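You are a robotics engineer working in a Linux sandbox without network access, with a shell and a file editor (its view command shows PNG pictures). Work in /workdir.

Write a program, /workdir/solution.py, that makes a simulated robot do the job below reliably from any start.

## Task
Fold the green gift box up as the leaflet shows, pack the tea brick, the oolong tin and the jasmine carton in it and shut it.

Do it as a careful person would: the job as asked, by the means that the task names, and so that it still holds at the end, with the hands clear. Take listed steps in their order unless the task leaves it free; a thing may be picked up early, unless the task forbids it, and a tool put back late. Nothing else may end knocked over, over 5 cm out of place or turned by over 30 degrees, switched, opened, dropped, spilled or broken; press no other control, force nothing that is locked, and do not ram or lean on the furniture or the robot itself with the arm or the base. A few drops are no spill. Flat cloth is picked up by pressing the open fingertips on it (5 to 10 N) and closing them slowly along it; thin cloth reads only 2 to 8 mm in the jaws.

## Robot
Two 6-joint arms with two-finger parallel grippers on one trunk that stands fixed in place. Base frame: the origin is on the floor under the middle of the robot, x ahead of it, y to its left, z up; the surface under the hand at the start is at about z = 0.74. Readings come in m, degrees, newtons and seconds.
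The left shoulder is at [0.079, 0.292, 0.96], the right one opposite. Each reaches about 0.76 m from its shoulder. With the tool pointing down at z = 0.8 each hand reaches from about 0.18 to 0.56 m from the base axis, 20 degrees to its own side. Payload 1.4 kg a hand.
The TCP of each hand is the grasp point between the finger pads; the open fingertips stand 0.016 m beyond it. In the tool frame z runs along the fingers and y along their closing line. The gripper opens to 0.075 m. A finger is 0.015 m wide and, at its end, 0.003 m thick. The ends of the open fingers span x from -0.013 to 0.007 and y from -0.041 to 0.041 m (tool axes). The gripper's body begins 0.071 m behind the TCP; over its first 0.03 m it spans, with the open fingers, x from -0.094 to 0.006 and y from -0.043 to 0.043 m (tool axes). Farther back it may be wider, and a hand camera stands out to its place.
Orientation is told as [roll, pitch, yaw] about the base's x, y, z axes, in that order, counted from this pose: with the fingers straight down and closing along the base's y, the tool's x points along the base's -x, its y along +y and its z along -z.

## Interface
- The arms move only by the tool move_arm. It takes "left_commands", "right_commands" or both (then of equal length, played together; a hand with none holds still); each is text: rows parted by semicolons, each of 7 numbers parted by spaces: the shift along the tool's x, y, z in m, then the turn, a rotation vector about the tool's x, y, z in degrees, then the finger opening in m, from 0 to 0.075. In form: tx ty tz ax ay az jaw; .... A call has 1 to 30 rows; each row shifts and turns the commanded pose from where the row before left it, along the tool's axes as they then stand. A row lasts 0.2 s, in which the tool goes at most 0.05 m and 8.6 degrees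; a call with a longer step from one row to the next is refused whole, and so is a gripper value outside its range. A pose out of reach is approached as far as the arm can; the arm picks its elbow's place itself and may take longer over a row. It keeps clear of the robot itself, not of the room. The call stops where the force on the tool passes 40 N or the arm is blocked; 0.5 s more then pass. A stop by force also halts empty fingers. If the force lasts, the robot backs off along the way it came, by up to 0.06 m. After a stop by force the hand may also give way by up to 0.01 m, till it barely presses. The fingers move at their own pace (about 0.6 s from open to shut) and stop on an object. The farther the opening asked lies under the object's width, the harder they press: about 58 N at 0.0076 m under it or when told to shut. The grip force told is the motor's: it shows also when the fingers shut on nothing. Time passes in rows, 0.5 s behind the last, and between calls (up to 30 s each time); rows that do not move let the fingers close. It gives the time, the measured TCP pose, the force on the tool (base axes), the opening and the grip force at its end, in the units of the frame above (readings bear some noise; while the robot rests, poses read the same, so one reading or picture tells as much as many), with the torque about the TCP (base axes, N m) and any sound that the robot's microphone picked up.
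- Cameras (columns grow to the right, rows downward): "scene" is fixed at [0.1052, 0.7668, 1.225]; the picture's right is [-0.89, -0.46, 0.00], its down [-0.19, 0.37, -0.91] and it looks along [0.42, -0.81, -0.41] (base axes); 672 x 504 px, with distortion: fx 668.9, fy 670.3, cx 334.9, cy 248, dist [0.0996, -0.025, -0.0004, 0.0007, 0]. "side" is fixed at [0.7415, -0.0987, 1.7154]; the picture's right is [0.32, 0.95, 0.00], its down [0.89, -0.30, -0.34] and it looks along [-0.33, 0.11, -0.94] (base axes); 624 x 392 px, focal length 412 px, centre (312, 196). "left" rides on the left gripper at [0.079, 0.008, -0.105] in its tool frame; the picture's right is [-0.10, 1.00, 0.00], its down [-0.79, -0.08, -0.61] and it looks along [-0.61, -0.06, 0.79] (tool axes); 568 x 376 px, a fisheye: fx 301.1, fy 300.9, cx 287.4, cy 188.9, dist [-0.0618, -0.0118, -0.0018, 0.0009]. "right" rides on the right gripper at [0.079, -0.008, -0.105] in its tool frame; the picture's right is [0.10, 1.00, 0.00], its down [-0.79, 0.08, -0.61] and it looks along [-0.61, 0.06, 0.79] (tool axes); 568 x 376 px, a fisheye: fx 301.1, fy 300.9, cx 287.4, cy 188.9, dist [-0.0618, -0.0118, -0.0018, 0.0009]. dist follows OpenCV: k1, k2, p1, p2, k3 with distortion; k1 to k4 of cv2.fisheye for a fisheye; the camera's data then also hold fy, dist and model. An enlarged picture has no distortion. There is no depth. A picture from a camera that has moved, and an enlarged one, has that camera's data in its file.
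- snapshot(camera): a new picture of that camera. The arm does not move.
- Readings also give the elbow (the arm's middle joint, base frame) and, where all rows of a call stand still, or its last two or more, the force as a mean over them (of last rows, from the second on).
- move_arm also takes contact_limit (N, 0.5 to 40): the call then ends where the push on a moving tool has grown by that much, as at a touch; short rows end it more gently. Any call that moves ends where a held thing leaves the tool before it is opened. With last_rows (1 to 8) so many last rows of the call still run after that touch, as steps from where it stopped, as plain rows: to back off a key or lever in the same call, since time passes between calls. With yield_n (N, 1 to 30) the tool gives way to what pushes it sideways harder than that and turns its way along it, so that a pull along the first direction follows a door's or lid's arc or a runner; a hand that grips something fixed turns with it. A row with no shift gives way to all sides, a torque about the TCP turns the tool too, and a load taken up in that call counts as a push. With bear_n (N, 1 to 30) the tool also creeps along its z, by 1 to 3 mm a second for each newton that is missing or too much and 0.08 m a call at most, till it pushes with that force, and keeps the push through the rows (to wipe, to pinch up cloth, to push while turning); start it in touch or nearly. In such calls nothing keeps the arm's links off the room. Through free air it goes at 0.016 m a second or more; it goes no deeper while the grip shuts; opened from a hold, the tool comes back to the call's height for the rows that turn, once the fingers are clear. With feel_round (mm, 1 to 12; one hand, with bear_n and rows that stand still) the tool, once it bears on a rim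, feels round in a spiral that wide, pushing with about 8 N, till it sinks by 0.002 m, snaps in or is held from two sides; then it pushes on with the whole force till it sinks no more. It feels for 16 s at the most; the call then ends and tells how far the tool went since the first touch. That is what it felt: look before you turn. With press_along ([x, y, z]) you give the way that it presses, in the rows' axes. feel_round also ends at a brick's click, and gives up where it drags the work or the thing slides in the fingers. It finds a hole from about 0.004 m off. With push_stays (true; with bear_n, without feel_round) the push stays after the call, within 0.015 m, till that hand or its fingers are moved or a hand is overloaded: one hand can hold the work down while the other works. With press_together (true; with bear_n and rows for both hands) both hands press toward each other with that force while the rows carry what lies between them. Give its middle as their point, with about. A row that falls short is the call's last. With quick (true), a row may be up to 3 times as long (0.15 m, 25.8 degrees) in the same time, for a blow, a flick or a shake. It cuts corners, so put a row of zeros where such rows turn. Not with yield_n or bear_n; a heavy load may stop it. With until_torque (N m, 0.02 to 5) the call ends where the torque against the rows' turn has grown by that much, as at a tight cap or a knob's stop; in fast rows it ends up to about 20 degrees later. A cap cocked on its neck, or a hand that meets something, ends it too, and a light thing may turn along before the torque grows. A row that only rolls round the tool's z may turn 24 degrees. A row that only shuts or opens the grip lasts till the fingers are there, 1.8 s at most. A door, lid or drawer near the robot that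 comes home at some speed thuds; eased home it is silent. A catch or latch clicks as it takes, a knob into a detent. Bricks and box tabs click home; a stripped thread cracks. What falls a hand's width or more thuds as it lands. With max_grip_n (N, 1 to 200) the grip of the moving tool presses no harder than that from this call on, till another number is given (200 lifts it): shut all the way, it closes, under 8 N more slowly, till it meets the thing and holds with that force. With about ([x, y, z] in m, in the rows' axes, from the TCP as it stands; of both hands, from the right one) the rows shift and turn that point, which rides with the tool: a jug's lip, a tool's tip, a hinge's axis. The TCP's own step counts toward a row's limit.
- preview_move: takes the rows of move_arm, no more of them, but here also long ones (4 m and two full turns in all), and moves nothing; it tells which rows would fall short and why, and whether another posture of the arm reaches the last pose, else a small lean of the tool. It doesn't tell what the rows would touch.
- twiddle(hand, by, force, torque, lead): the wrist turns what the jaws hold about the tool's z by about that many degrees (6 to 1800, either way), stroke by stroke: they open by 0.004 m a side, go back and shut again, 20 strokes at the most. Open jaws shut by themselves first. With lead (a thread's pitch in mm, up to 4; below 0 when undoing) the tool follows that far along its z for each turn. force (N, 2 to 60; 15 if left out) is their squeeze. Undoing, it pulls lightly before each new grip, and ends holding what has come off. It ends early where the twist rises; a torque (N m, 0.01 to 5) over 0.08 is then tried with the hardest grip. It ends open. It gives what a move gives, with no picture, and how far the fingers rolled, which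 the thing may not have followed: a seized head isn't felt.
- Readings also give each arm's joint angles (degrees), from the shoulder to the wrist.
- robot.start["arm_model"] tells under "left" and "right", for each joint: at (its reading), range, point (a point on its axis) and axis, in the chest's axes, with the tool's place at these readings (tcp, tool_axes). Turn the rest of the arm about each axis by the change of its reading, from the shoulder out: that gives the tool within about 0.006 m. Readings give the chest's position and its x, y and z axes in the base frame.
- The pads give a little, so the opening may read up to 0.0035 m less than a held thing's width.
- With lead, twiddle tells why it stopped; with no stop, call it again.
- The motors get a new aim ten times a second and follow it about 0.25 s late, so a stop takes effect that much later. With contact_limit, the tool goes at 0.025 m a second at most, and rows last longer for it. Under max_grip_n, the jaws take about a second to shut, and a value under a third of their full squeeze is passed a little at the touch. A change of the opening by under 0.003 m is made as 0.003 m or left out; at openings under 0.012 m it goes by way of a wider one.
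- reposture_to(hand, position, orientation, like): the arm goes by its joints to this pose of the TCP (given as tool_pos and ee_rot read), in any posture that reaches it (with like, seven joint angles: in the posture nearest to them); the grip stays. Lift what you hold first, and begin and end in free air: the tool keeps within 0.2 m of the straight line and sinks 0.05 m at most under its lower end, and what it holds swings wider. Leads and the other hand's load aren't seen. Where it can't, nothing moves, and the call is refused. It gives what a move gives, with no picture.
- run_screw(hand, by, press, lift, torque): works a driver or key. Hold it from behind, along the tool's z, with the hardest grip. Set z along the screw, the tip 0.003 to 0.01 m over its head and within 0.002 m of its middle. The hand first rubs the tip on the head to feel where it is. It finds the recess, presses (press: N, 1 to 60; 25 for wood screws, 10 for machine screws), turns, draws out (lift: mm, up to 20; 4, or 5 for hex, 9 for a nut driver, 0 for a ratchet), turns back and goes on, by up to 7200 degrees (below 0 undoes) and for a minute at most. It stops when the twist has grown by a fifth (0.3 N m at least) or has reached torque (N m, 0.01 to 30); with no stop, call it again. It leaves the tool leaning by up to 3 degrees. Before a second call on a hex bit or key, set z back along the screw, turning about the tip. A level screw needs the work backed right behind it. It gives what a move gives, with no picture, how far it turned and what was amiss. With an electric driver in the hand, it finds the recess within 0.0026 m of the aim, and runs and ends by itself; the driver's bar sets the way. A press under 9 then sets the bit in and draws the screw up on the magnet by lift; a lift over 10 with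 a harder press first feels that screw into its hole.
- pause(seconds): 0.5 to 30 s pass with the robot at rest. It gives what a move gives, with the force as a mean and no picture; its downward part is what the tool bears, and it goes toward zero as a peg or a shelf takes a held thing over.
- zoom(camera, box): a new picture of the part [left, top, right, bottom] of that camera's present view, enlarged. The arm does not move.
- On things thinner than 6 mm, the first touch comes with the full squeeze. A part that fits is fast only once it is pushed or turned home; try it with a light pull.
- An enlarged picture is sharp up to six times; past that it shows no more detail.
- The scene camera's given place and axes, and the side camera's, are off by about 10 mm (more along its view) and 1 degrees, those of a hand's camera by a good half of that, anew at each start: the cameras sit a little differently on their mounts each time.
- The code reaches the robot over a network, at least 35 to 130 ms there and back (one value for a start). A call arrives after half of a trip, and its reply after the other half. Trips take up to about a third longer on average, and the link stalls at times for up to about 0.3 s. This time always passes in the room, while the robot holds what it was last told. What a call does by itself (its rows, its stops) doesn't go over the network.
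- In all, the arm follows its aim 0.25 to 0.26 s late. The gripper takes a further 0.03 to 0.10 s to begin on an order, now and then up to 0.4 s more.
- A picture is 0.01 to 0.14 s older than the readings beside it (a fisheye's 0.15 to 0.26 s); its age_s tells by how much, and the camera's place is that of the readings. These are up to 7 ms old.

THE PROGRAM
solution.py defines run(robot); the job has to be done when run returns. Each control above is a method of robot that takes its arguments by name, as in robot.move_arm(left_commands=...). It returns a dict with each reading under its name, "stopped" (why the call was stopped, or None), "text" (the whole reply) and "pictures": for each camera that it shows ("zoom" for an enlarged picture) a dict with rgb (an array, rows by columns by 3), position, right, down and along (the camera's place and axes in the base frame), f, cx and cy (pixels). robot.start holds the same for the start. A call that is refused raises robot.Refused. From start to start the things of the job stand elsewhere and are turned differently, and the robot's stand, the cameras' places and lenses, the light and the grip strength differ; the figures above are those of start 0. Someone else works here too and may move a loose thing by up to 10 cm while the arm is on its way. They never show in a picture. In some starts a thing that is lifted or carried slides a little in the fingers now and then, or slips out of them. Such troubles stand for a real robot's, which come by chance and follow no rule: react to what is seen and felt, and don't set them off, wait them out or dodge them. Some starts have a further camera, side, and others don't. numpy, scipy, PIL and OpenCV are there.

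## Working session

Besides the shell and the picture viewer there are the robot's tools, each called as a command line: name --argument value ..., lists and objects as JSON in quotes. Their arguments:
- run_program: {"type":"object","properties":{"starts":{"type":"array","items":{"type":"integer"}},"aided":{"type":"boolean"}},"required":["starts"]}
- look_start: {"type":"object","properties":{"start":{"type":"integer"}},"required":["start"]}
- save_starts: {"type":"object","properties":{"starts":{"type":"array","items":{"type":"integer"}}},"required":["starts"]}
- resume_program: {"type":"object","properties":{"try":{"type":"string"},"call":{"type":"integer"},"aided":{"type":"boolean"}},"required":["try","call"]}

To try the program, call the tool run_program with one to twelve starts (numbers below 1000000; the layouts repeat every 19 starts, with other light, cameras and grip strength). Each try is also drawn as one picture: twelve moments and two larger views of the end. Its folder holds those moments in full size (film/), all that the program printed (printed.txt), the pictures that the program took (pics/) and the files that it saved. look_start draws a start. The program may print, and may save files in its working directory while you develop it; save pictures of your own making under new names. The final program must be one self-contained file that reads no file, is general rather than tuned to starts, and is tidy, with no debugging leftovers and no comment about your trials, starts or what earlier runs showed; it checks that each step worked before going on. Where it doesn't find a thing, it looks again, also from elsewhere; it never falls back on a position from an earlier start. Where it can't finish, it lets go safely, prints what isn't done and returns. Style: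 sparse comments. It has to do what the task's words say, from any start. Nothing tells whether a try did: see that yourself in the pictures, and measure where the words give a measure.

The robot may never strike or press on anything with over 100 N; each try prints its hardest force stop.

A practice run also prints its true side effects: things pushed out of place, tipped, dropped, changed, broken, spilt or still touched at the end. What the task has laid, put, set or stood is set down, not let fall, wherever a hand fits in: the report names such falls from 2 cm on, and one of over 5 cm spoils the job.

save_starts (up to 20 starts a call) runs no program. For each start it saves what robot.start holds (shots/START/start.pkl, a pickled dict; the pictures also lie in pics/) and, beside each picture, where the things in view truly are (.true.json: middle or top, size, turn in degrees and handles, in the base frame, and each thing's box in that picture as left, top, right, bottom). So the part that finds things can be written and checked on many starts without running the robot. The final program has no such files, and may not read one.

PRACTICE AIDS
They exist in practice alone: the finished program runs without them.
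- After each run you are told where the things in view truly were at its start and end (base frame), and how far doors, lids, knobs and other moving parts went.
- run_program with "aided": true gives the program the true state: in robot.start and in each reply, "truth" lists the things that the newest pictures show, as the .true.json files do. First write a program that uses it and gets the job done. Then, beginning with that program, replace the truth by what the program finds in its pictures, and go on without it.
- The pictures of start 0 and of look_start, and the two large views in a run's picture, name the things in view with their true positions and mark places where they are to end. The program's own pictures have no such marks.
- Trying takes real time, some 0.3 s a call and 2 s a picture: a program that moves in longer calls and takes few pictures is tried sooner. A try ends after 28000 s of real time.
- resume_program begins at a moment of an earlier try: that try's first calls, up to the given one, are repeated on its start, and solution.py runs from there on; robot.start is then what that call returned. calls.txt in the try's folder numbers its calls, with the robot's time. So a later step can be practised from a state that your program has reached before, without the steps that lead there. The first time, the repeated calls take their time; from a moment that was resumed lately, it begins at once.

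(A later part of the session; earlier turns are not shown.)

```bash
cd /workdir/dev; mkdir -p ../bak; cp s[0-9]*_*.py dbg.py ../bak/; wc -l s[0-9]*_*.py dbg.py; cat mk.sh; cat x10.py; cat dbg.py
```

```text
  170 s10_math.py
  116 s20_box.py
   59 s30_flat.py
  148 s40_rig.py
   78 s50_cal.py
  154 s60_job.py
  244 s70_fold.py
   75 s80_pack.py
   98 s85_lid.py
  167 s90_task.py
   99 dbg.py
 1408 total
#!/bin/bash
# mk.sh FILE [RUN CALL]
cd /workdir/dev; cat s[0-9]*_*.py dbg.py xlib.py $1 > ../solution.py
if [ -n "$2" ]; then python3 - $2 $3 >> ../solution.py <<'P'
import sys,glob,pickle,base64,zlib
L=pickle.load(open(glob.glob('/workdir/runs/%03d_*'%int(sys.argv[1]))[0]+'/log.pkl','rb'));n=int(sys.argv[2])
e=[x for x in L['log'] if x['n']==n][0];r={}
for x in L['log']:
    if x['n']<=n: r.update(x['reply'])
r['truth']=list({t['name']:t for x in L['log'] if x['n']<=n for t in x['reply'].get('truth') or []}.values())
print('RESUME=pickle.loads(__import__("zlib").decompress(__import__("base64").b64decode(%r)))'%base64.b64encode(zlib.compress(pickle.dumps(dict(e=e,reply=r,model=L['model'])))).decode())
P
fi
python3 -c "import ast;ast.parse(open('../solution.py').read())"
def main(b):
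    for i,step in enumerate(b.steps()):
        if i>=FROM: step()
    print('DONE',b.n);items(b)
FROM=0
import pickle, time
np.set_printoptions(suppress=True, precision=4, linewidth=200)
CEN={'back wall':(0,.083),'front wall':(0,-.083),'left outer wall':(-.1225,0),'right outer wall':(.1225,0),'left wall top':(-.1548,0),'right wall top':(.1548,0),'left inner wall':(-.1866,0),'right inner wall':(.1866,0),'lid':(0,.1645),'left front ear':(-.1137,-.0817),'right front ear':(.1137,-.0817),'left back ear':(-.1137,.0817),'right back ear':(.1137,.0817)}
TN={'front wall':'front','back wall':'back','lid':'lid','tuck flap':'tuck'}
for w,s in (('left',-1),('right',1)):
    for a,b in (('front ear','front ear'),('back ear','back ear'),('outer wall','outer'),('wall top','top'),('inner wall','inner'),('lid wing','wing')): TN[w+' '+a]=(b,s)
def short(n): return n if isinstance(n,str) else 'LR'[n[1]>0]+{'front ear':'fe','back ear':'be'}.get(n[0],n[0][:3])
def fm(v,k='%.1f'): return ' '.join(k%x for x in np.ravel(v))
TOP=[c for c in (globals().get(n) for n in ('Job','Folder','Packer','Closer','Task')) if c][-1]
KEEP=['tr','fix','angles','items','middle','expect']
class Dbg(TOP):
    def __init__(s,robot):
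        s.n=0;s.trace=[];s.log=[];s.tr={};s.live={};s.sides=['side'];super().__init__(robot);s.absorb(robot.start)
    def absorb(s,r):
        if r.get('truth'):
            s.live={t['name'].replace('green gift box ',''):t for t in r['truth']};s.tr.update(s.live)
    def call(s,control,**a):
        r=super().call(control,**a);s.n+=1;s.absorb(r)
        s.log.append(dict(n=s.n,control=control,args=a,reply={k:v for k,v in r.items() if k!='pictures'},box=s.box.copy(),extra={k:__import__('copy').deepcopy(getattr(s,k)) for k in KEEP if hasattr(s,k)},arms={h:dict(q=x.q,goal=x.goal,target=x.target,offset=x.offset,mount=x.mount,jaw=x.jaw,width=x.width) for h,x in s.arms.items()}))
        x=[l for l in r['text'].split('\n') if l.strip() and not l.startswith(('left_','right_','chest','clock')) and 'joints allow' not in l and 'stops so far' not in l]
        x=[l for l in x if not l.startswith('heard')]+re.findall(r'heard: ([a-z, ]*?)(?=clock|$)',r['text'],re.M)
        if x and control=='move_arm': print('TEXT #%d'%s.n,[l[:230] for l in x])
        return r
    def play(s,paths,**k):
        ok=super().play(paths,**k);f=__import__('sys')._getframe(1)
        while f.f_code.co_name in ('go','jaws','settle','<lambda>','sweep','travel'): f=f.f_back
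        s.trace.append('#%d %s:%d '%(s.n,f.f_code.co_name,f.f_lineno)+' '.join('%s %s f %s g%.0f'%(h[0],fm(1e3*apply(inv(s.box),s.arms[h].place()),'%.0f'),fm(s.arms[h].push()@s.box[:3,:3],'%.0f'),1e3*s.arms[h].width) for h in paths)+('' if ok else ' STOP')+' | '+s.state())
        return ok
    def cheat(s,tag=''):
        s.call('snapshot',camera='scene');L=s.live
        if 'side' in s.sides: s.call('snapshot',camera='side');s.live={**L,**s.live}
        s.live={**s.tr,**s.live}
        T=s.true_box()
        if not hasattr(s,'fix'): s.fix=s.box[:3,3]-T[:3,3]
        s.box=pose(p=s.fix)@T;s.angles.update(s.true_angles());print(tag,'#%d'%s.n,fm(T[:2,3]*1e3,'%.0f'),'%.0f'%yaw_of(T),s.state())
    def zoomed(s,h):
        if not hasattr(s,'base'): s.base={}
        a=s.arms[h];pic=Picture(s.robot.start['pictures'][h]) if h not in s.base else s.base[h][0]
        if h not in s.base: pic=Picture(s.call('snapshot',camera=h)['pictures'][h]);s.base[h]=pic,inv(a.chain.fk(a.q))@pic.pose
        uv=pic.project(apply(s.box,box_points(s.angles)),a.pose@s.base[h][1]@twist(a.mount));lo=np.maximum(uv.min(0)-14,0);hi=np.minimum(uv.max(0)+14,(pic.w,pic.h))
        return s.call('zoom',camera=h,box=[float(x) for x in (*lo,*hi)])
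    def look(s,expected={}):
        s.angles.update(expected);s.expect=dict(expected);s.park();L={}
        for h in (LEFT,RIGHT): s.call('snapshot',camera=h);L.update(s.live);s.zoomed(h)
        s.live={**s.tr,**L};T=s.true_box()
        if not hasattr(s,'fix'): s.fix=s.box[:3,3]-T[:3,3];print('fix',fm(s.fix*1e3))
        s.box=pose(p=s.fix)@T;s.angles.update(s.true_angles());print('#%d'%s.n,__import__('sys')._getframe(1).f_code.co_name,fm(T[:2,3]*1e3,'%.0f'),'%.0f'%yaw_of(T),s.changes())
    def changes(s):
        if not hasattr(s,'told'): s.told={}
        o=[(n,v) for n,v in s.angles.items() if abs(v-s.told.get(n,0))>2.5];s.told.update(o);return ' '.join('%s=%.0f'%(short(n),v) for n,v in o)
    def find_items(s):
        for c in (LEFT,RIGHT): s.call('snapshot',camera=c)
        for n in ITEMS:
            if n not in s.tr: s.call('snapshot',camera='scene')
            s.items[n]=titem(s,n)
        print('#%d items'%s.n,' | '.join(fm(M[:2,3],'%.3f')+' %.0f'%yaw_of(M) for M in s.items.values()))
    def spot_item(s,hand,name):
        s.call('snapshot',camera=hand);M=titem(s,name);d=np.linalg.norm((M-s.items[name])[:2,3])
        if d>.01: print('MOVED',name,fm((M-s.items[name])[:2,3]*1e3))
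        s.items[name]=max((M,M@pose(rot(Z,180))),key=lambda A:A[:3,1]@s.items[name][:3,1]);return d<.03
    def place_blank(s):
        super().place_blank();print('#%d placed'%s.n,fm(s.box[:3,3]*1e3,'%.0f'),'%.1f'%yaw_of(s.box),'fix',fm(s.fix*1e3),'misfit',fm(s.calibration.misfit,'%.0f'))
    def true_box(s):
        b=s.tr['green gift box'];return flat_pose(*b['centre'][:2],b['yaw'])
    def true_angles(s): return {TN[n]:t['now'] for n,t in s.tr.items() if n in TN}
    def state(s):
        o='';b=s.live.get('green gift box')
        if b:
            d=apply(inv(s.box),b['centre']+getattr(s,'fix',np.zeros(3)))-[0,0,HALF];y=wrap(b['yaw']-yaw_of(s.box))
            if np.abs(d).max()>0.0015 or abs(y)>1 or b['tilt']>0: o='BOX %s y%.0f t%.0f '%(fm(d*1e3,'%.0f'),y,b['tilt'])
        return o+' '.join('%s=%.0f'%(short(TN[n]),t['now']) for n,t in sorted(s.live.items()) if n in TN and abs(t['now'])>1.5)
    def show(s,h,tag='',at=TIP):
        print(tag,'#%d'%s.n,h[0],fm(1e3*apply(inv(s.box),s.arms[h].place(at)),'%.0f'),'| f',fm(s.arms[h].push(at)@s.box[:3,:3],'%.0f'),'g%.0f'%(1e3*s.arms[h].width),s.state())
    def peek(s,c,p=(0,0,0.03),w=0.35):
        if not hasattr(s,'cams'): s.cams={}
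        cam=s.cams.get(c) or s.call('snapshot',camera=c)['pictures'][c];s.cams[c]=cam
        d=apply(s.box,p)-cam['position'];u=cam['cx']+cam['f']*(d@cam['right'])/(d@cam['along']);v=cam['cy']+cam['f']*(d@cam['down'])/(d@cam['along'])
        H,W=cam['rgb'].shape[:2];w=w*cam['f']/(d@cam['along']);h=w*H/W
        u=np.clip(u,w/2,W-w/2);v=np.clip(v,h/2,H-h/2)
        return s.call('zoom',camera=c,box=[float(x) for x in (u-w/2,v-h/2,u+w/2,v+h/2)])
    def save(s): open('trace.txt','w').write('\n'.join(s.trace)+'\n');pickle.dump(dict(log=s.log,model=s.robot.start.get('arm_model')),open('log.pkl','wb'))
RESUME=None
class Proxy:
    def __init__(s,r,start): s._r=r;s.start=start
    def __getattr__(s,k): return getattr(s._r,k)
def run(robot):
    if RESUME: robot=Proxy(robot,{**RESUME['reply'],**robot.start,'arm_model':RESUME['model'],'chest position':[0,0,0.96]})
    b=Dbg(robot)
    if RESUME:
        b.absorb(RESUME['reply']);b.absorb(robot._r.start);e=RESUME['e'];b.n=e['n'];b.box=e['box'];b.__dict__.update({k:v for k,v in e.get('extra',{}).items() if k!='tr'});b.tr={**e.get('extra',{}).get('tr',{}),**b.tr}
        for h,a in b.arms.items(): a.__dict__.update({k:v for k,v in e['arms'][h].items() if k not in ('q','width')})
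    try: main(b)
    except GiveUp as e: print('GIVEUP',e,[(f.name,f.lineno) for f in __import__('traceback').extract_tb(e.__traceback__)][1:])
    finally: b.save()
def titem(b,n):
    t=b.tr[n];return flat_pose(*(np.array(t['centre'])+getattr(b,'fix',np.zeros(3)))[:2],t['yaw'])
def items(b):
    for n in ('tea brick','oolong tin','jasmine carton'):
        t=b.tr[n];print(n,fm(t['centre'],'%.3f'),t['yaw'],'tilt',t['tilt'],'in box',fm(1e3*apply(inv(b.true_box()),t['centre']),'%.0f'))
```

```bash
cd /workdir/dev; cat s10_math.py s20_box.py s30_flat.py
```

```text
"""Folds the green gift box from its flat blank, packs the three teas and shuts the lid."""
import re

import cv2
import numpy as np
from scipy.optimize import least_squares
from scipy.spatial import cKDTree
from scipy.spatial.transform import Rotation

X, Y, Z = np.eye(3)
LEFT, RIGHT = 'left', 'right'
DOWN = np.diag([-1., 1., -1.])
TABLE = 0.74


class GiveUp(Exception):
    pass


def unit(v):
    v = np.asarray(v, float)
    return v / np.linalg.norm(v, axis=-1, keepdims=True)


def spin(axis, rad):
    k = np.array([[0, -axis[2], axis[1]], [axis[2], 0, -axis[0]], [-axis[1], axis[0], 0]])
    return np.eye(3) + np.sin(rad) * k + (1 - np.cos(rad)) * k @ k


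def rot(axis, deg):
    return spin(unit(axis), np.radians(deg))


def rotvec(R):
    return Rotation.from_matrix(R).as_rotvec()


def pose(R=np.eye(3), p=(0, 0, 0)):
    M = np.eye(4)
    M[:3, :3], M[:3, 3] = R, p
    return M


def inv(M):
    return pose(M[:3, :3].T, -M[:3, :3].T @ M[:3, 3])


def twist(v):
    angle = np.linalg.norm(v[3:])
    return pose(spin(v[3:] / angle, angle) if angle > 0 else np.eye(3), v[:3])


def untwist(M):
    return np.r_[M[:3, 3], rotvec(M[:3, :3])]


def apply(M, p):
    return np.asarray(p, float) @ M[:3, :3].T + M[:3, 3]


def flat_pose(x, y, yaw, z=TABLE):
    return pose(rot(Z, yaw), (x, y, z))


def yaw_of(M):
    return np.degrees(np.arctan2(M[1, 0], M[0, 0]))


def wrap(deg):
    return (deg + 180) % 360 - 180


def attitude(along, stalk):
    """Tool axes with the fingers pointing `along` and the camera stalk toward `stalk`."""
    z = unit(along)
    x = unit(np.asarray(stalk, float) - z * (z @ stalk))
    return np.c_[x, np.cross(z, x), z]


class Chain:
    """Kinematics of one arm, as its joints read."""
    MOVING = [0, 1, 3, 4, 5, 6]

    def __init__(self, model, chest):
        k = self.MOVING
        self.rest = np.radians(np.array(model['at'])[k])
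        self.limits = np.radians(np.array(model['range'])[k])
        self.points = np.array(model['point'])[k] + chest
        self.axes = unit(np.array(model['axis'])[k])
        self.tool = pose(Rotation.from_matrix(np.array(model['tool_axes']).T).as_matrix(), model['tcp'] + chest)

    def full(self, q):
        R, p, points, axes = np.eye(3), np.zeros(3), [], []
        for point, axis, angle in zip(self.points, self.axes, q - self.rest):
            points.append(R @ point + p)
            axes.append(R @ axis)
            turn = spin(axis, angle)
            p, R = p + R @ (point - turn @ point), R @ turn
        M, points, axes = pose(R, p) @ self.tool, np.array(points), np.array(axes)
        return M, np.r_[np.cross(axes, M[:3, 3] - points).T, axes.T], points

    def fk(self, q):
        return self.full(q)[0]

    def ik(self, M, q, limits=None, lever=0.2):
        """The nearest joints within the limits, and how many metres and radians they miss M by."""
        low, high = (self.limits if limits is None else limits).T
        for _ in range(40):
            F, J, _ = self.full(q)
            err = np.r_[M[:3, 3] - F[:3, 3], lever * rotvec(M[:3, :3] @ F[:3, :3].T)]
            J[3:] *= lever
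            for _ in range(2):
                step = np.linalg.solve(J.T @ J + (1e-5 + 0.1 * err @ err) * np.eye(6), J.T @ err)
                J[:, (q <= low) & (step < 0) | (q >= high) & (step > 0)] = 0
            if np.abs(step).max() < 1e-5:
                break
            q = np.clip(q + step * min(1, 0.4 / np.abs(step).max()), low, high)
        return q, np.linalg.norm(err[:3]), np.linalg.norm(err[3:]) / lever


class Picture:
    """An image with its lens model and the camera's pose in the base frame."""

    def __init__(self, data):
        self.rgb = data['rgb']
        self.h, self.w = self.rgb.shape[:2]
        axes = np.c_[data['right'], data['down'], data['along']]
        self.pose = pose(Rotation.from_matrix(axes).as_matrix(), data['position'])
        self.f = np.array([data['f'], data.get('fy', data['f'])])
        self.c = np.array([data['cx'], data['cy']], float)
        self.k = np.array(data.get('dist', [0] * 5), float)
        self.fisheye = data.get('model') == 'fisheye'

    def pixels(self, P):
        k = self.k
        if self.fisheye:
            r = np.hypot(P[..., 0], P[..., 1]) + 1e-12
            t = np.minimum(np.arctan2(r, P[..., 2]), 1.5)
            xy = P[..., :2] * (t * np.polyval([*k[3::-1], 1], t * t) / r)[..., None]
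        else:
            xy = P[..., :2] / np.maximum(P[..., 2:], 1e-3)
            x, y = xy[..., 0], xy[..., 1]
            r2 = np.minimum(x * x + y * y, 1.)
            skew = np.stack([2 * k[2] * x * y + k[3] * (r2 + 2 * x * x), k[2] * (r2 + 2 * y * y) + 2 * k[3] * x * y], -1)
            xy = xy * np.polyval([k[4], k[1], k[0], 1], r2)[..., None] + skew
        return xy * self.f + self.c

    def project(self, P, camera=None):
        camera = self.pose if camera is None else camera
        return self.pixels((np.asarray(P, float) - camera[:3, 3]) @ camera[:3, :3])

    def rays(self, uv):
        d = (np.asarray(uv, float) - self.c) / self.f
        if self.fisheye:
            r = np.linalg.norm(d, axis=-1) + 1e-12
            t = r
            for _ in range(12):
                t = r / np.polyval([*self.k[3::-1], 1], np.minimum(t, 1.4) ** 2)
            return np.concatenate([d * (np.sin(t) / r)[..., None], np.cos(t)[..., None]], -1)
        v = np.concatenate([d, np.ones_like(d[..., :1])], -1)
        for _ in range(6):
            v[..., :2] += d - (self.pixels(v) - self.c) / self.f
        return unit(v)


def sample(image, uv, outside=np.nan):
    uv = np.clip(uv, -1e4, 1e4).astype(np.float32) - 0.5
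    return cv2.remap(image, uv[..., 0], uv[..., 1], cv2.INTER_LINEAR, borderValue=(outside,) * 4)


# Box frame: origin on the table under the middle of the base, x to the right, y toward the lid.
HALF = 0.0015


def card_panels():
    """name: (parent, point on the crease, crease axis, outline on the flat blank)."""
    def across_x(half):
        return half + [(-x, y) for x, y in half[::-1]]

    def across_y(half):
        return half + [(x, -y) for x, y in half[::-1]]

    front = [(90, -54), (90, -111.5), (10.7, -111.5), (9.3, -106.2), (5.3, -102.2), (0.1, -100.8)]
    tuck = [(77, 216.2), (77, 247), (75.5, 254.7), (71.1, 261.1), (64.7, 265.5), (57, 267)]
    ear = [(90, 57.3), (135.5, 57.3), (139.2, 61), (139.2, 93.5), (114.2, 107.8), (90, 109.3)]
    wing = [(82, 113.9), (90.4, 115.3), (97.8, 118.8), (105.5, 124.5), (114, 133.7), (122.2, 144.6),
            (130.3, 158.4), (130.3, 192), (82, 208.5)]
    cut = {'base': (None, (0, 0), X, across_x([(93, -54), (93, 54)])),
           'front': ('base', (0, -54), -X, across_x(front)),
           'back': ('base', (0, 54), X, across_x([(90, 54), (90, 112)])),
           'lid': ('back', (0, 112), X, across_x([(82, 112), (82, 216.2)])),
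           'tuck': ('lid', (0, 216.2), X, across_x(tuck))}
    sides = {'front ear': ('front', 90, [(x, -y) for x, y in ear]),
             'back ear': ('back', 90, ear),
             'outer': ('base', 93, across_y([(93, 54), (98, 55), (151.3, 55)])),
             'top': ('outer', 151.3, across_y([(151.3, 51.2), (158, 50.9)])),
             'inner': ('top', 158, across_y([(158, 50.9), (213, 48.2)])),
             'wing': ('lid', 82, wing)}
    for name, (parent, crease, outline) in sides.items():
        for side in (-1, 1):
            middle = side * crease, (outline[0][1] + outline[-1][1]) / 2
            cut[name, side] = (parent if parent in cut else (parent, side), middle, -side * Y,
                               [(side * x, y) for x, y in outline])
    panels = {}
    for name, (parent, crease, axis, outline) in cut.items():
        outline = np.array(outline, np.float32) / 1000
        if cv2.contourArea(outline, True) < 0:
            outline = outline[::-1].copy()
        panels[name] = (parent, np.r_[np.array(crease) / 1000, HALF], axis, outline)
    return panels


PANELS = card_panels()
NAMES = list(PANELS)
SLOTS = [np.array([(84, 16.7), (84, 39.5), (88.7, 39.5), (88.7, 16.7)])[::sx * sy] * (sx, sy) / 1000
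         for sx in (1, -1) for sy in (1, -1)]
CENTROID = np.array([0, 0.055, 0])


def panel_frames(angles):
    """For each panel, what takes its points from the flat blank to the box frame."""
    frames = {'base': np.eye(4)}
    for name, (parent, crease, axis, _) in PANELS.items():
        if parent:
            R = rot(axis, angles.get(name, 0.))
            frames[name] = frames[parent] @ pose(R, crease - R @ crease)
    return frames


def edge_samples(step=0.003):
    """Points along all outlines: their panel, the panel across the edge (-1 if cut), place, direction."""
    rows = []
    for i, name in enumerate(NAMES):
        for loop in [PANELS[name][3]] + (SLOTS if name == 'base' else []):
            for a, b in zip(loop, np.roll(loop, -1, 0)):
                count, d = int(round(np.linalg.norm(b - a) / step)), unit(b - a)
                for p in a + np.outer(np.arange(count) + 0.5, b - a) / max(count, 1):
                    beyond = float(p[0] + d[1] * 5e-4), float(p[1] - d[0] * 5e-4)
                    across = [j for j, other in enumerate(NAMES)
                              if j != i and cv2.pointPolygonTest(PANELS[other][3], beyond, False) > 0]
                    rows.append((i, (across + [-1])[0], *p, HALF, *d, 0))
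    rows = np.array(rows)
    return rows[:, 0].astype(int), rows[:, 1].astype(int), rows[:, 2:5], rows[:, 5:8]


EDGE_PANEL, EDGE_ACROSS, EDGE_POINT, EDGE_DIR = edge_samples()


def box_points(angles, step=0.008):
    """Points all over the panels, in the box frame."""
    frames, points = panel_frames(angles), []
    for name, (*_, outline) in PANELS.items():
        low, high = outline.min(0), outline.max(0)
        grid = np.stack(np.meshgrid(*[np.linspace(a, b, int((b - a) / step) + 2) for a, b in zip(low, high)]), -1).reshape(-1, 2)
        grid = grid[[cv2.pointPolygonTest(outline, (float(x), float(y)), True) > -0.003 for x, y in grid]]
        points.append(apply(frames[name], np.c_[grid, np.full(len(grid), HALF)]))
    return np.concatenate(points)


class Crease:
    """A crease in the base frame. Angles count from the unfolded panel, x along the crease."""

    def __init__(self, box, name, angles):
        parent, point, axis, _ = PANELS[name]
        frame = box @ panel_frames(angles)[parent]
        self.origin, self.up = apply(frame, point), frame[:3, 2]
        axis = frame[:3, :3] @ axis
        self.out, self.ahead = np.cross(self.up, axis), axis * np.sign(axis @ (1, 0, 1))

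    def ray(self, angle):
        return np.cos(np.radians(angle)) * self.out + np.sin(np.radians(angle)) * self.up

    def point(self, angle, radius, x=0., outside=0.):
        return self.origin + radius * self.ray(angle) - outside * self.ray(angle + 90) + x * self.ahead

    def angle(self, p):
        return (np.degrees(np.arctan2((p - self.origin) @ self.up, (p - self.origin) @ self.out)) + 90) % 360 - 90

    def radius(self, p):
        return np.linalg.norm(np.cross(p - self.origin, self.ahead))

    def astride(self, angle, pitch=0.):
        """Tool axes with a finger on either face of the panel, the wrist drawn toward the robot by pitch."""
        return attitude(self.ahead * np.tan(np.radians(pitch)) - self.ray(angle), -self.ahead)


def greenness(rgb):
    a = rgb.astype(np.float32)
    return (a[..., 1] - a[..., 0]) / (a[..., 1] + a[..., 0] + 12)


def find_blank(views):
    """Rough pose of the flat blank from (picture, camera pose) pairs, and how well it matches."""
    cell = 0.005
    xs, ys = np.arange(-0.1, 0.95, cell), np.arange(-0.65, 0.65, cell)
    grid = np.stack([*np.meshgrid(xs, ys, indexing='ij'), np.full((len(xs), len(ys)), TABLE)], -1)
    vote = np.zeros(grid.shape[:2], np.float32)
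    for picture, camera in views:
        seen = np.nan_to_num(sample(greenness(picture.rgb), picture.project(grid, camera)))
        vote += np.clip(seen / 0.1, -1, 1)
    vote, best = np.clip(vote, -1, 1), (-1, None)
    for yaw in range(0, 360, 3):
        shape = np.zeros((117, 117), np.uint8)
        for *_, outline in PANELS.values():
            corners = outline @ rot(Z, yaw)[:2, :2].T / cell + 58
            cv2.fillPoly(shape, [np.round(corners[:, ::-1]).astype(np.int32)], 1)
        rim = cv2.dilate(shape, np.ones((11, 11), np.uint8)) - shape
        template = (shape / shape.sum() - rim / rim.sum()).astype(np.float32) / 2
        _, score, _, (j, i) = cv2.minMaxLoc(cv2.matchTemplate(vote, template, cv2.TM_CCORR))
        if score > best[0]:
            best = score, flat_pose(xs[i + 58], ys[j + 58], yaw)
    return best[::-1]


def fit_flat(picture, camera, widths=(25, 16, 10, 6, 4, 3, 3)):
    """Refines the camera's pose in the box frame on the flat blank's outline: pose, information, inliers."""
    cut = EDGE_ACROSS < 0
    P, D = EDGE_POINT[cut] + HALF * Z, EDGE_DIR[cut]
    smooth = cv2.GaussianBlur(picture.rgb.astype(np.float32), (0, 0), 0.6)
    contrast, green, rows = smooth[..., 1] - smooth[..., 0], greenness(smooth), np.arange(len(P))
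    for width in widths:
        uv = picture.project(P, camera)
        normal = unit(picture.project(P + D * 1e-3, camera) - uv + 1e-9) @ [[0, 1], [-1, 0]]
        normal *= np.sign(((picture.project(P + np.cross(D, Z) * 1e-3, camera) - uv) * normal).sum(1))[:, None]
        steps = np.arange(-width - 2, width + 2.1, 0.5)
        line = uv[:, None] + normal[:, None] * steps[:, None]
        profile, hue, steps = np.nan_to_num(sample(contrast, line)), sample(green, line), steps[4:-4]
        drop = profile[:, 3:-5] - profile[:, 5:-3]
        score = np.where((hue[:, :-8] > 0.10) & (hue[:, 8:] < 0.06), drop, 0) * np.exp(-0.5 * (steps / width) ** 2)
        j = np.clip(score.argmax(1), 1, len(steps) - 2)
        a, b, c = drop[rows, j - 1], drop[rows, j], drop[rows, j + 1]
        found = score[rows, j] > 2
        if found.sum() < 20:
            return camera, None, 0
        err = (steps[j] + 0.5 * np.clip(0.5 * (a - c) / np.minimum(a - 2 * b + c, -1e-6), -1, 1))[found]
        J = np.array([((picture.project(P, camera @ twist(v)) - uv) * normal).sum(1) for v in np.eye(6) * 1e-5])
        J, x = J.T[found] / 1e-5, np.zeros(6)
        for _ in range(6):
            weight = 1 / (1 + ((err - J @ x) / (width / 5)) ** 2) ** 2
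            info = J.T @ (J * weight[:, None])
            x = np.linalg.solve(info + np.diag([1e4] * 3 + [4e2] * 3) * width, J.T @ (weight * err))
        camera = camera @ twist(x)
    return camera, info, int((np.abs(err - J @ x) < 1.2).sum())
```

```bash
cd /workdir/dev; cat s40_rig.py s50_cal.py
```

```text
STIFFNESS = np.array([80., 80., 80., 10., 10., 10.])
TIP = np.array([0, 0, 0.016])
CAMERA = np.array([0.079, 0, -0.105])
OPEN = 0.075
FINGER_BALLS = np.array([(0, 2, 10, 8), (-8, 3, -4, 16), (-28, 5, -14, 16), (-50, 8, -28, 18), (-10, 8, -32, 20), (-78, 10, -42, 20)]) / 1000
HAND_BALLS = np.array([(x, y, -68, 26) for x in (-14, -44, -76) for y in (-22, 22)]
                      + [(-44, 0, -110, 36), (-44, 0, -165, 60), (30, 0, -118, 12), (55, 0, -118, 12), (87, 0, -116, 21)]) / 1000


class Way:
    """A waypoint: the tool's point `at` is at p with the attitude R and pushes with `force`."""

    def __init__(self, R, p, force=(0, 0, 0), jaw=None, at=TIP):
        self.at, self.force, self.jaw = np.asarray(at, float), np.asarray(force, float), jaw
        self.pose = pose(R, p - R @ self.at)


class Arm:
    def __init__(self, name, start):
        self.name, self.side = name, 1 if name == LEFT else -1
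        self.chain = Chain(start['arm_model'][name], np.array(start['chest position']))
        self.offset, self.mount = np.zeros(6), np.zeros(6)
        self.read(start)
        self.goal, self.target, self.jaw, self.lost = self.q, self.q, self.width, False

    def read(self, reply):
        get = lambda key: np.array(reply[f'{self.name}_{key}'])
        R = Rotation.from_euler('xyz', get('ee_rot'), degrees=True).as_matrix() @ DOWN
        self.q = self.chain.ik(pose(R, get('tool_pos')), np.radians(get('joint angles')[Chain.MOVING]))[0]
        self.width = float(get('grip_width'))

    @property
    def pose(self):
        return self.chain.fk(self.q + self.offset)

    def place(self, at=TIP):
        return apply(self.pose, at)

    def solve(self, M, seed=None):
        """Joint readings for the true tool pose M, leaning a little at a joint's end; None if it is out of reach."""
        limits = self.chain.limits + self.offset[:, None] + (0.035, -0.035)
        q = self.chain.ik(M, (self.target if seed is None else seed) + self.offset, limits)[0]
        q, metres, radians = self.chain.ik(M, q, limits, 0.02)
        return q - self.offset if metres < 1e-3 and radians < 0.25 else None

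    def lead(self, q, force, at):
        """How far the soft joints must be told beyond q to push with this force."""
        M, J, _ = self.chain.full(q)
        return J.T @ np.r_[force, np.cross(M[:3, :3] @ at, force)] / STIFFNESS

    def spheres(self, q):
        """Middles and radii of balls that enclose the hand and the forearm."""
        M, _, joints = self.chain.full(q + self.offset)
        balls = np.r_[HAND_BALLS, FINGER_BALLS + (0, self.jaw / 2, 0, 0), FINGER_BALLS * (1, -1, 1, 1) - (0, self.jaw / 2, 0, 0)]
        forearm = np.linspace(joints[3], joints[2], 6)
        return np.r_[apply(M, balls[:, :3]), forearm], np.r_[balls[:, 3], np.full(6, 0.045)]

    def levers(self, at):
        M, J, _ = self.chain.full(self.q)
        return J[:3].T + np.cross(J[3:].T, M[:3, :3] @ at)

    def give(self, direction, at):
        """How far the point `at` gives way for each newton along this direction."""
        return ((self.levers(at) @ direction) ** 2 / STIFFNESS).sum()

    def push(self, at=TIP):
        """The force with which the point `at` pushes, from how far the joints trail their command."""
        weight = 1 / np.array([.5, .5, .5, .08, .08, .08])
        return np.linalg.lstsq(self.levers(at) * weight[:, None], STIFFNESS * (self.goal - self.q) * weight, rcond=None)[0]


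class Rig:
    """Moves both soft arms by their joints."""

    def __init__(self, robot):
        self.robot = robot
        self.arms = {name: Arm(name, robot.start) for name in (LEFT, RIGHT)}
        self.heard, self.carrying = '', False

    def call(self, control, **args):
        reply = getattr(self.robot, control)(**args)
        if 'left_tool_pos' in reply:
            for arm in self.arms.values():
                arm.read(reply)
        self.heard += reply['text']
        return reply

    def go(self, ways, **options):
        """ways: for each hand a Way or a list of them; the lists are played side by side."""
        paths = {}
        for hand, way in ways.items():
            arm, paths[hand] = self.arms[hand], []
            q, jaw = arm.target, arm.jaw
            for w in way if isinstance(way, list) else [way]:
                q, jaw = arm.solve(w.pose, q), jaw if w.jaw is None else w.jaw
                if q is None:
                    raise GiveUp(f'the {hand} hand cannot reach a pose that it needs')
                paths[hand].append((q + arm.lead(q, w.force, w.at), jaw))
            arm.target = q
        return self.play(paths, **options)

    def play(self, paths, step=0.03, turn=7., hold=0, **options):
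        """Plays lists of (joints, jaw); tells whether the arms were told all of it."""
        rows = {hand: [(self.arms[hand].goal, self.arms[hand].jaw)] for hand in paths}
        for i in range(max(map(len, paths.values()))):
            ends, count = {hand: path[min(i, len(path) - 1)] for hand, path in paths.items()}, 1
            for hand, (q, _) in ends.items():
                along = [self.arms[hand].chain.fk(x) for x in np.linspace(rows[hand][-1][0], q, 7)]
                for a, b in zip(along, along[1:]):
                    d = untwist(inv(a) @ b) * 6
                    count = max(count, np.linalg.norm(d[:3]) / step, np.degrees(np.linalg.norm(d[3:])) / turn)
            for hand, (q, jaw) in ends.items():
                rows[hand] += [(x, jaw) for x in np.linspace(rows[hand][-1][0], q, int(np.ceil(count)) + 1)[1:]]
        for hand in rows:
            rows[hand] += rows[hand][-1:] * hold
        for first in range(0, len(rows[hand]) - 1, 30):
            texts = {}
            for hand in rows:
                arm, part = self.arms[hand], rows[hand][first:first + 31]
                poses = [arm.chain.fk(q) for q, _ in part]
                steps = [untwist(inv(a) @ b) for a, b in zip(poses, poses[1:])]
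                texts[hand + '_commands'] = ';'.join(' '.join(f'{v:.6f}' for v in (*d[:3], *np.degrees(d[3:]), jaw))
                                                     for d, (_, jaw) in zip(steps, part[1:]))
                arm.goal, arm.jaw = part[-1]
            reply = self.call('move_arm', **texts, **options)
            if 'left the tool' in (reply['stopped'] or '') and not self.carrying:
                row = first + int(re.search(r'row (\d+)', reply['stopped'])[1])
                rest = {hand: rows[hand][row:] if hand in rows else [(arm.goal, arm.jaw)] for hand, arm in self.arms.items()}
                for arm in self.arms.values():
                    arm.goal = arm.q
                return self.play(rest, step=step, turn=turn, **options)
            short = [hand for hand in self.arms if reply['stopped'] or f'{hand} hand out of reach' in reply['text']]
            for hand in short:
                arm = self.arms[hand]
                arm.goal, arm.target, arm.lost = arm.q, arm.q, True
            if short:
                return False
        return True

    def jaws(self, hand, opening, **options):
        return self.play({hand: [(self.arms[hand].goal, opening)]}, **options)

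    def settle(self, *hands):
        """Takes up what friction has left between free hands and their targets."""
        arms = [self.arms[hand] for hand in hands]
        return self.play({a.name: [(a.goal + np.clip(a.target - a.q, -0.015, 0.015), a.jaw)] for a in arms})


def finger_outline(side, rows=slice(None)):
    """Corners of an open finger, in tool axes."""
    section = [(5.5, 14, 2.4), (-6, 14, 2.4), (6, -10, 6.5), (-38, -10, 6.5), (7, -55, 22), (-94, -55, 22), (-94, -39, 20)]
    return np.array([(x, side * (37.5 + y), z) for x, z, thick in section[rows] for y in (0, thick)]) / 1000


def find_fingertips(pictures, mount):
    """(point in tool axes, pixel) of each open fingertip that stands out in all the pictures."""
    brightest = np.log(np.max([cv2.blur(p.rgb.sum(2, dtype=np.float32), (2, 2)) for p in pictures], 0) + 40)
    found = []
    for side in (-1, 1):
        corners = finger_outline(side, slice(4))
        uv = pictures[0].project(corners, mount)
        u, v = uv[0].astype(int)
        shape = np.ones((112, 112), np.float32)
        cv2.fillConvexPoly(shape, cv2.convexHull(np.round((uv - (u - 14, v - 10)) * 4 - 0.5).astype(np.int32)), 0)
        shape = cv2.resize(shape, (28, 28), interpolation=cv2.INTER_AREA)
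        score = cv2.matchTemplate(brightest[v - 45:v + 53, u - 49:u + 49], shape, cv2.TM_CCOEFF_NORMED)
        _, best, _, at = cv2.minMaxLoc(cv2.resize(score, None, fx=5, fy=5, interpolation=cv2.INTER_CUBIC))
        if best > 0.85:
            found.append((corners[0], uv[0] + (np.array(at) - 2) / 5 - 35.5))
    return found


class Calibration:
    """Joint offsets, camera mounts and the blank's poses, from the hand cameras' views of the flat blank."""
    SPREAD = np.r_[[0.05] * 6, 0.006, 0.006, 0.012, [0.008] * 3]

    def __init__(self, rig):
        self.rig, self.views, self.places, self.guesses = rig, [], [], []
        self.pictures, self.tips = {hand: [] for hand in rig.arms}, {}

    def moved(self, guess):
        self.places.append(np.r_[guess[:2, 3], np.radians(yaw_of(guess))])
        self.guesses.append(self.places[-1])
        self.rig.box = guess

    def add(self, hand, picture, camera, info):
        arm = self.rig.arms[hand]
        spread = np.linalg.inv(info + np.eye(6)) * 4 + np.diag([0.0006] * 3 + [0.002] * 3) ** 2
        whiten = np.linalg.cholesky(np.linalg.inv(spread)).T
        mount = inv(arm.chain.fk(arm.q)) @ picture.pose
        self.views.append((arm, arm.q, mount, camera, whiten, len(self.places) - 1))
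        self.pictures[hand].append(picture)
        self.tips[arm] = picture, mount, find_fingertips(self.pictures[hand], mount)
        self.solve()

    def solve(self):
        left, right = self.rig.arms[LEFT], self.rig.arms[RIGHT]

        def residuals(x):
            out, own = [], {left: x[:12], right: x[12:24]}
            for arm, q, mount, camera, whiten, place in self.views:
                bx, by, yaw = x[25 + 3 * place:28 + 3 * place]
                seen = flat_pose(bx, by, np.degrees(yaw), x[24]) @ camera
                out.append(whiten @ untwist(inv(seen) @ arm.chain.fk(q + own[arm][:6]) @ mount @ twist(own[arm][6:])))
            for arm, (picture, mount, tips) in self.tips.items():
                out += [np.r_[(picture.project(p, mount @ twist(own[arm][6:])) - uv) / (0.5, 1), np.zeros(4)] for p, uv in tips]
            return np.concatenate(out)

        x = np.r_[left.offset, left.mount, right.offset, right.mount, self.rig.box[2, 3], np.ravel(self.places)]
        prior = np.r_[np.zeros(24), TABLE, np.ravel(self.guesses)]
        firm = np.r_[self.SPREAD, self.SPREAD, 0.0005, [0.05, 0.05, 0.1] * len(self.places)] ** -2
        for _ in range(2):
            r = residuals(x)
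            J = np.array([residuals(x + d) - r for d in np.eye(len(x)) * 1e-6]).T / 1e-6
            weight = np.ones(len(r))
            for _ in range(8):
                step = -np.linalg.solve(J.T @ (J * weight[:, None]) + np.diag(firm), J.T @ (weight * r) + firm * (x - prior))
                self.misfit = ((r + J @ step).reshape(-1, 6) ** 2).mean(1)
                weight = np.repeat(1 / (1 + self.misfit / 4), 6)
            x = x + step
        left.offset, left.mount, right.offset, right.mount = x[:24].reshape(4, 6)
        self.places = list(x[25:].reshape(-1, 3))
        bx, by, yaw = self.places[-1]
        self.rig.box = flat_pose(bx, by, np.degrees(yaw), x[24])
```

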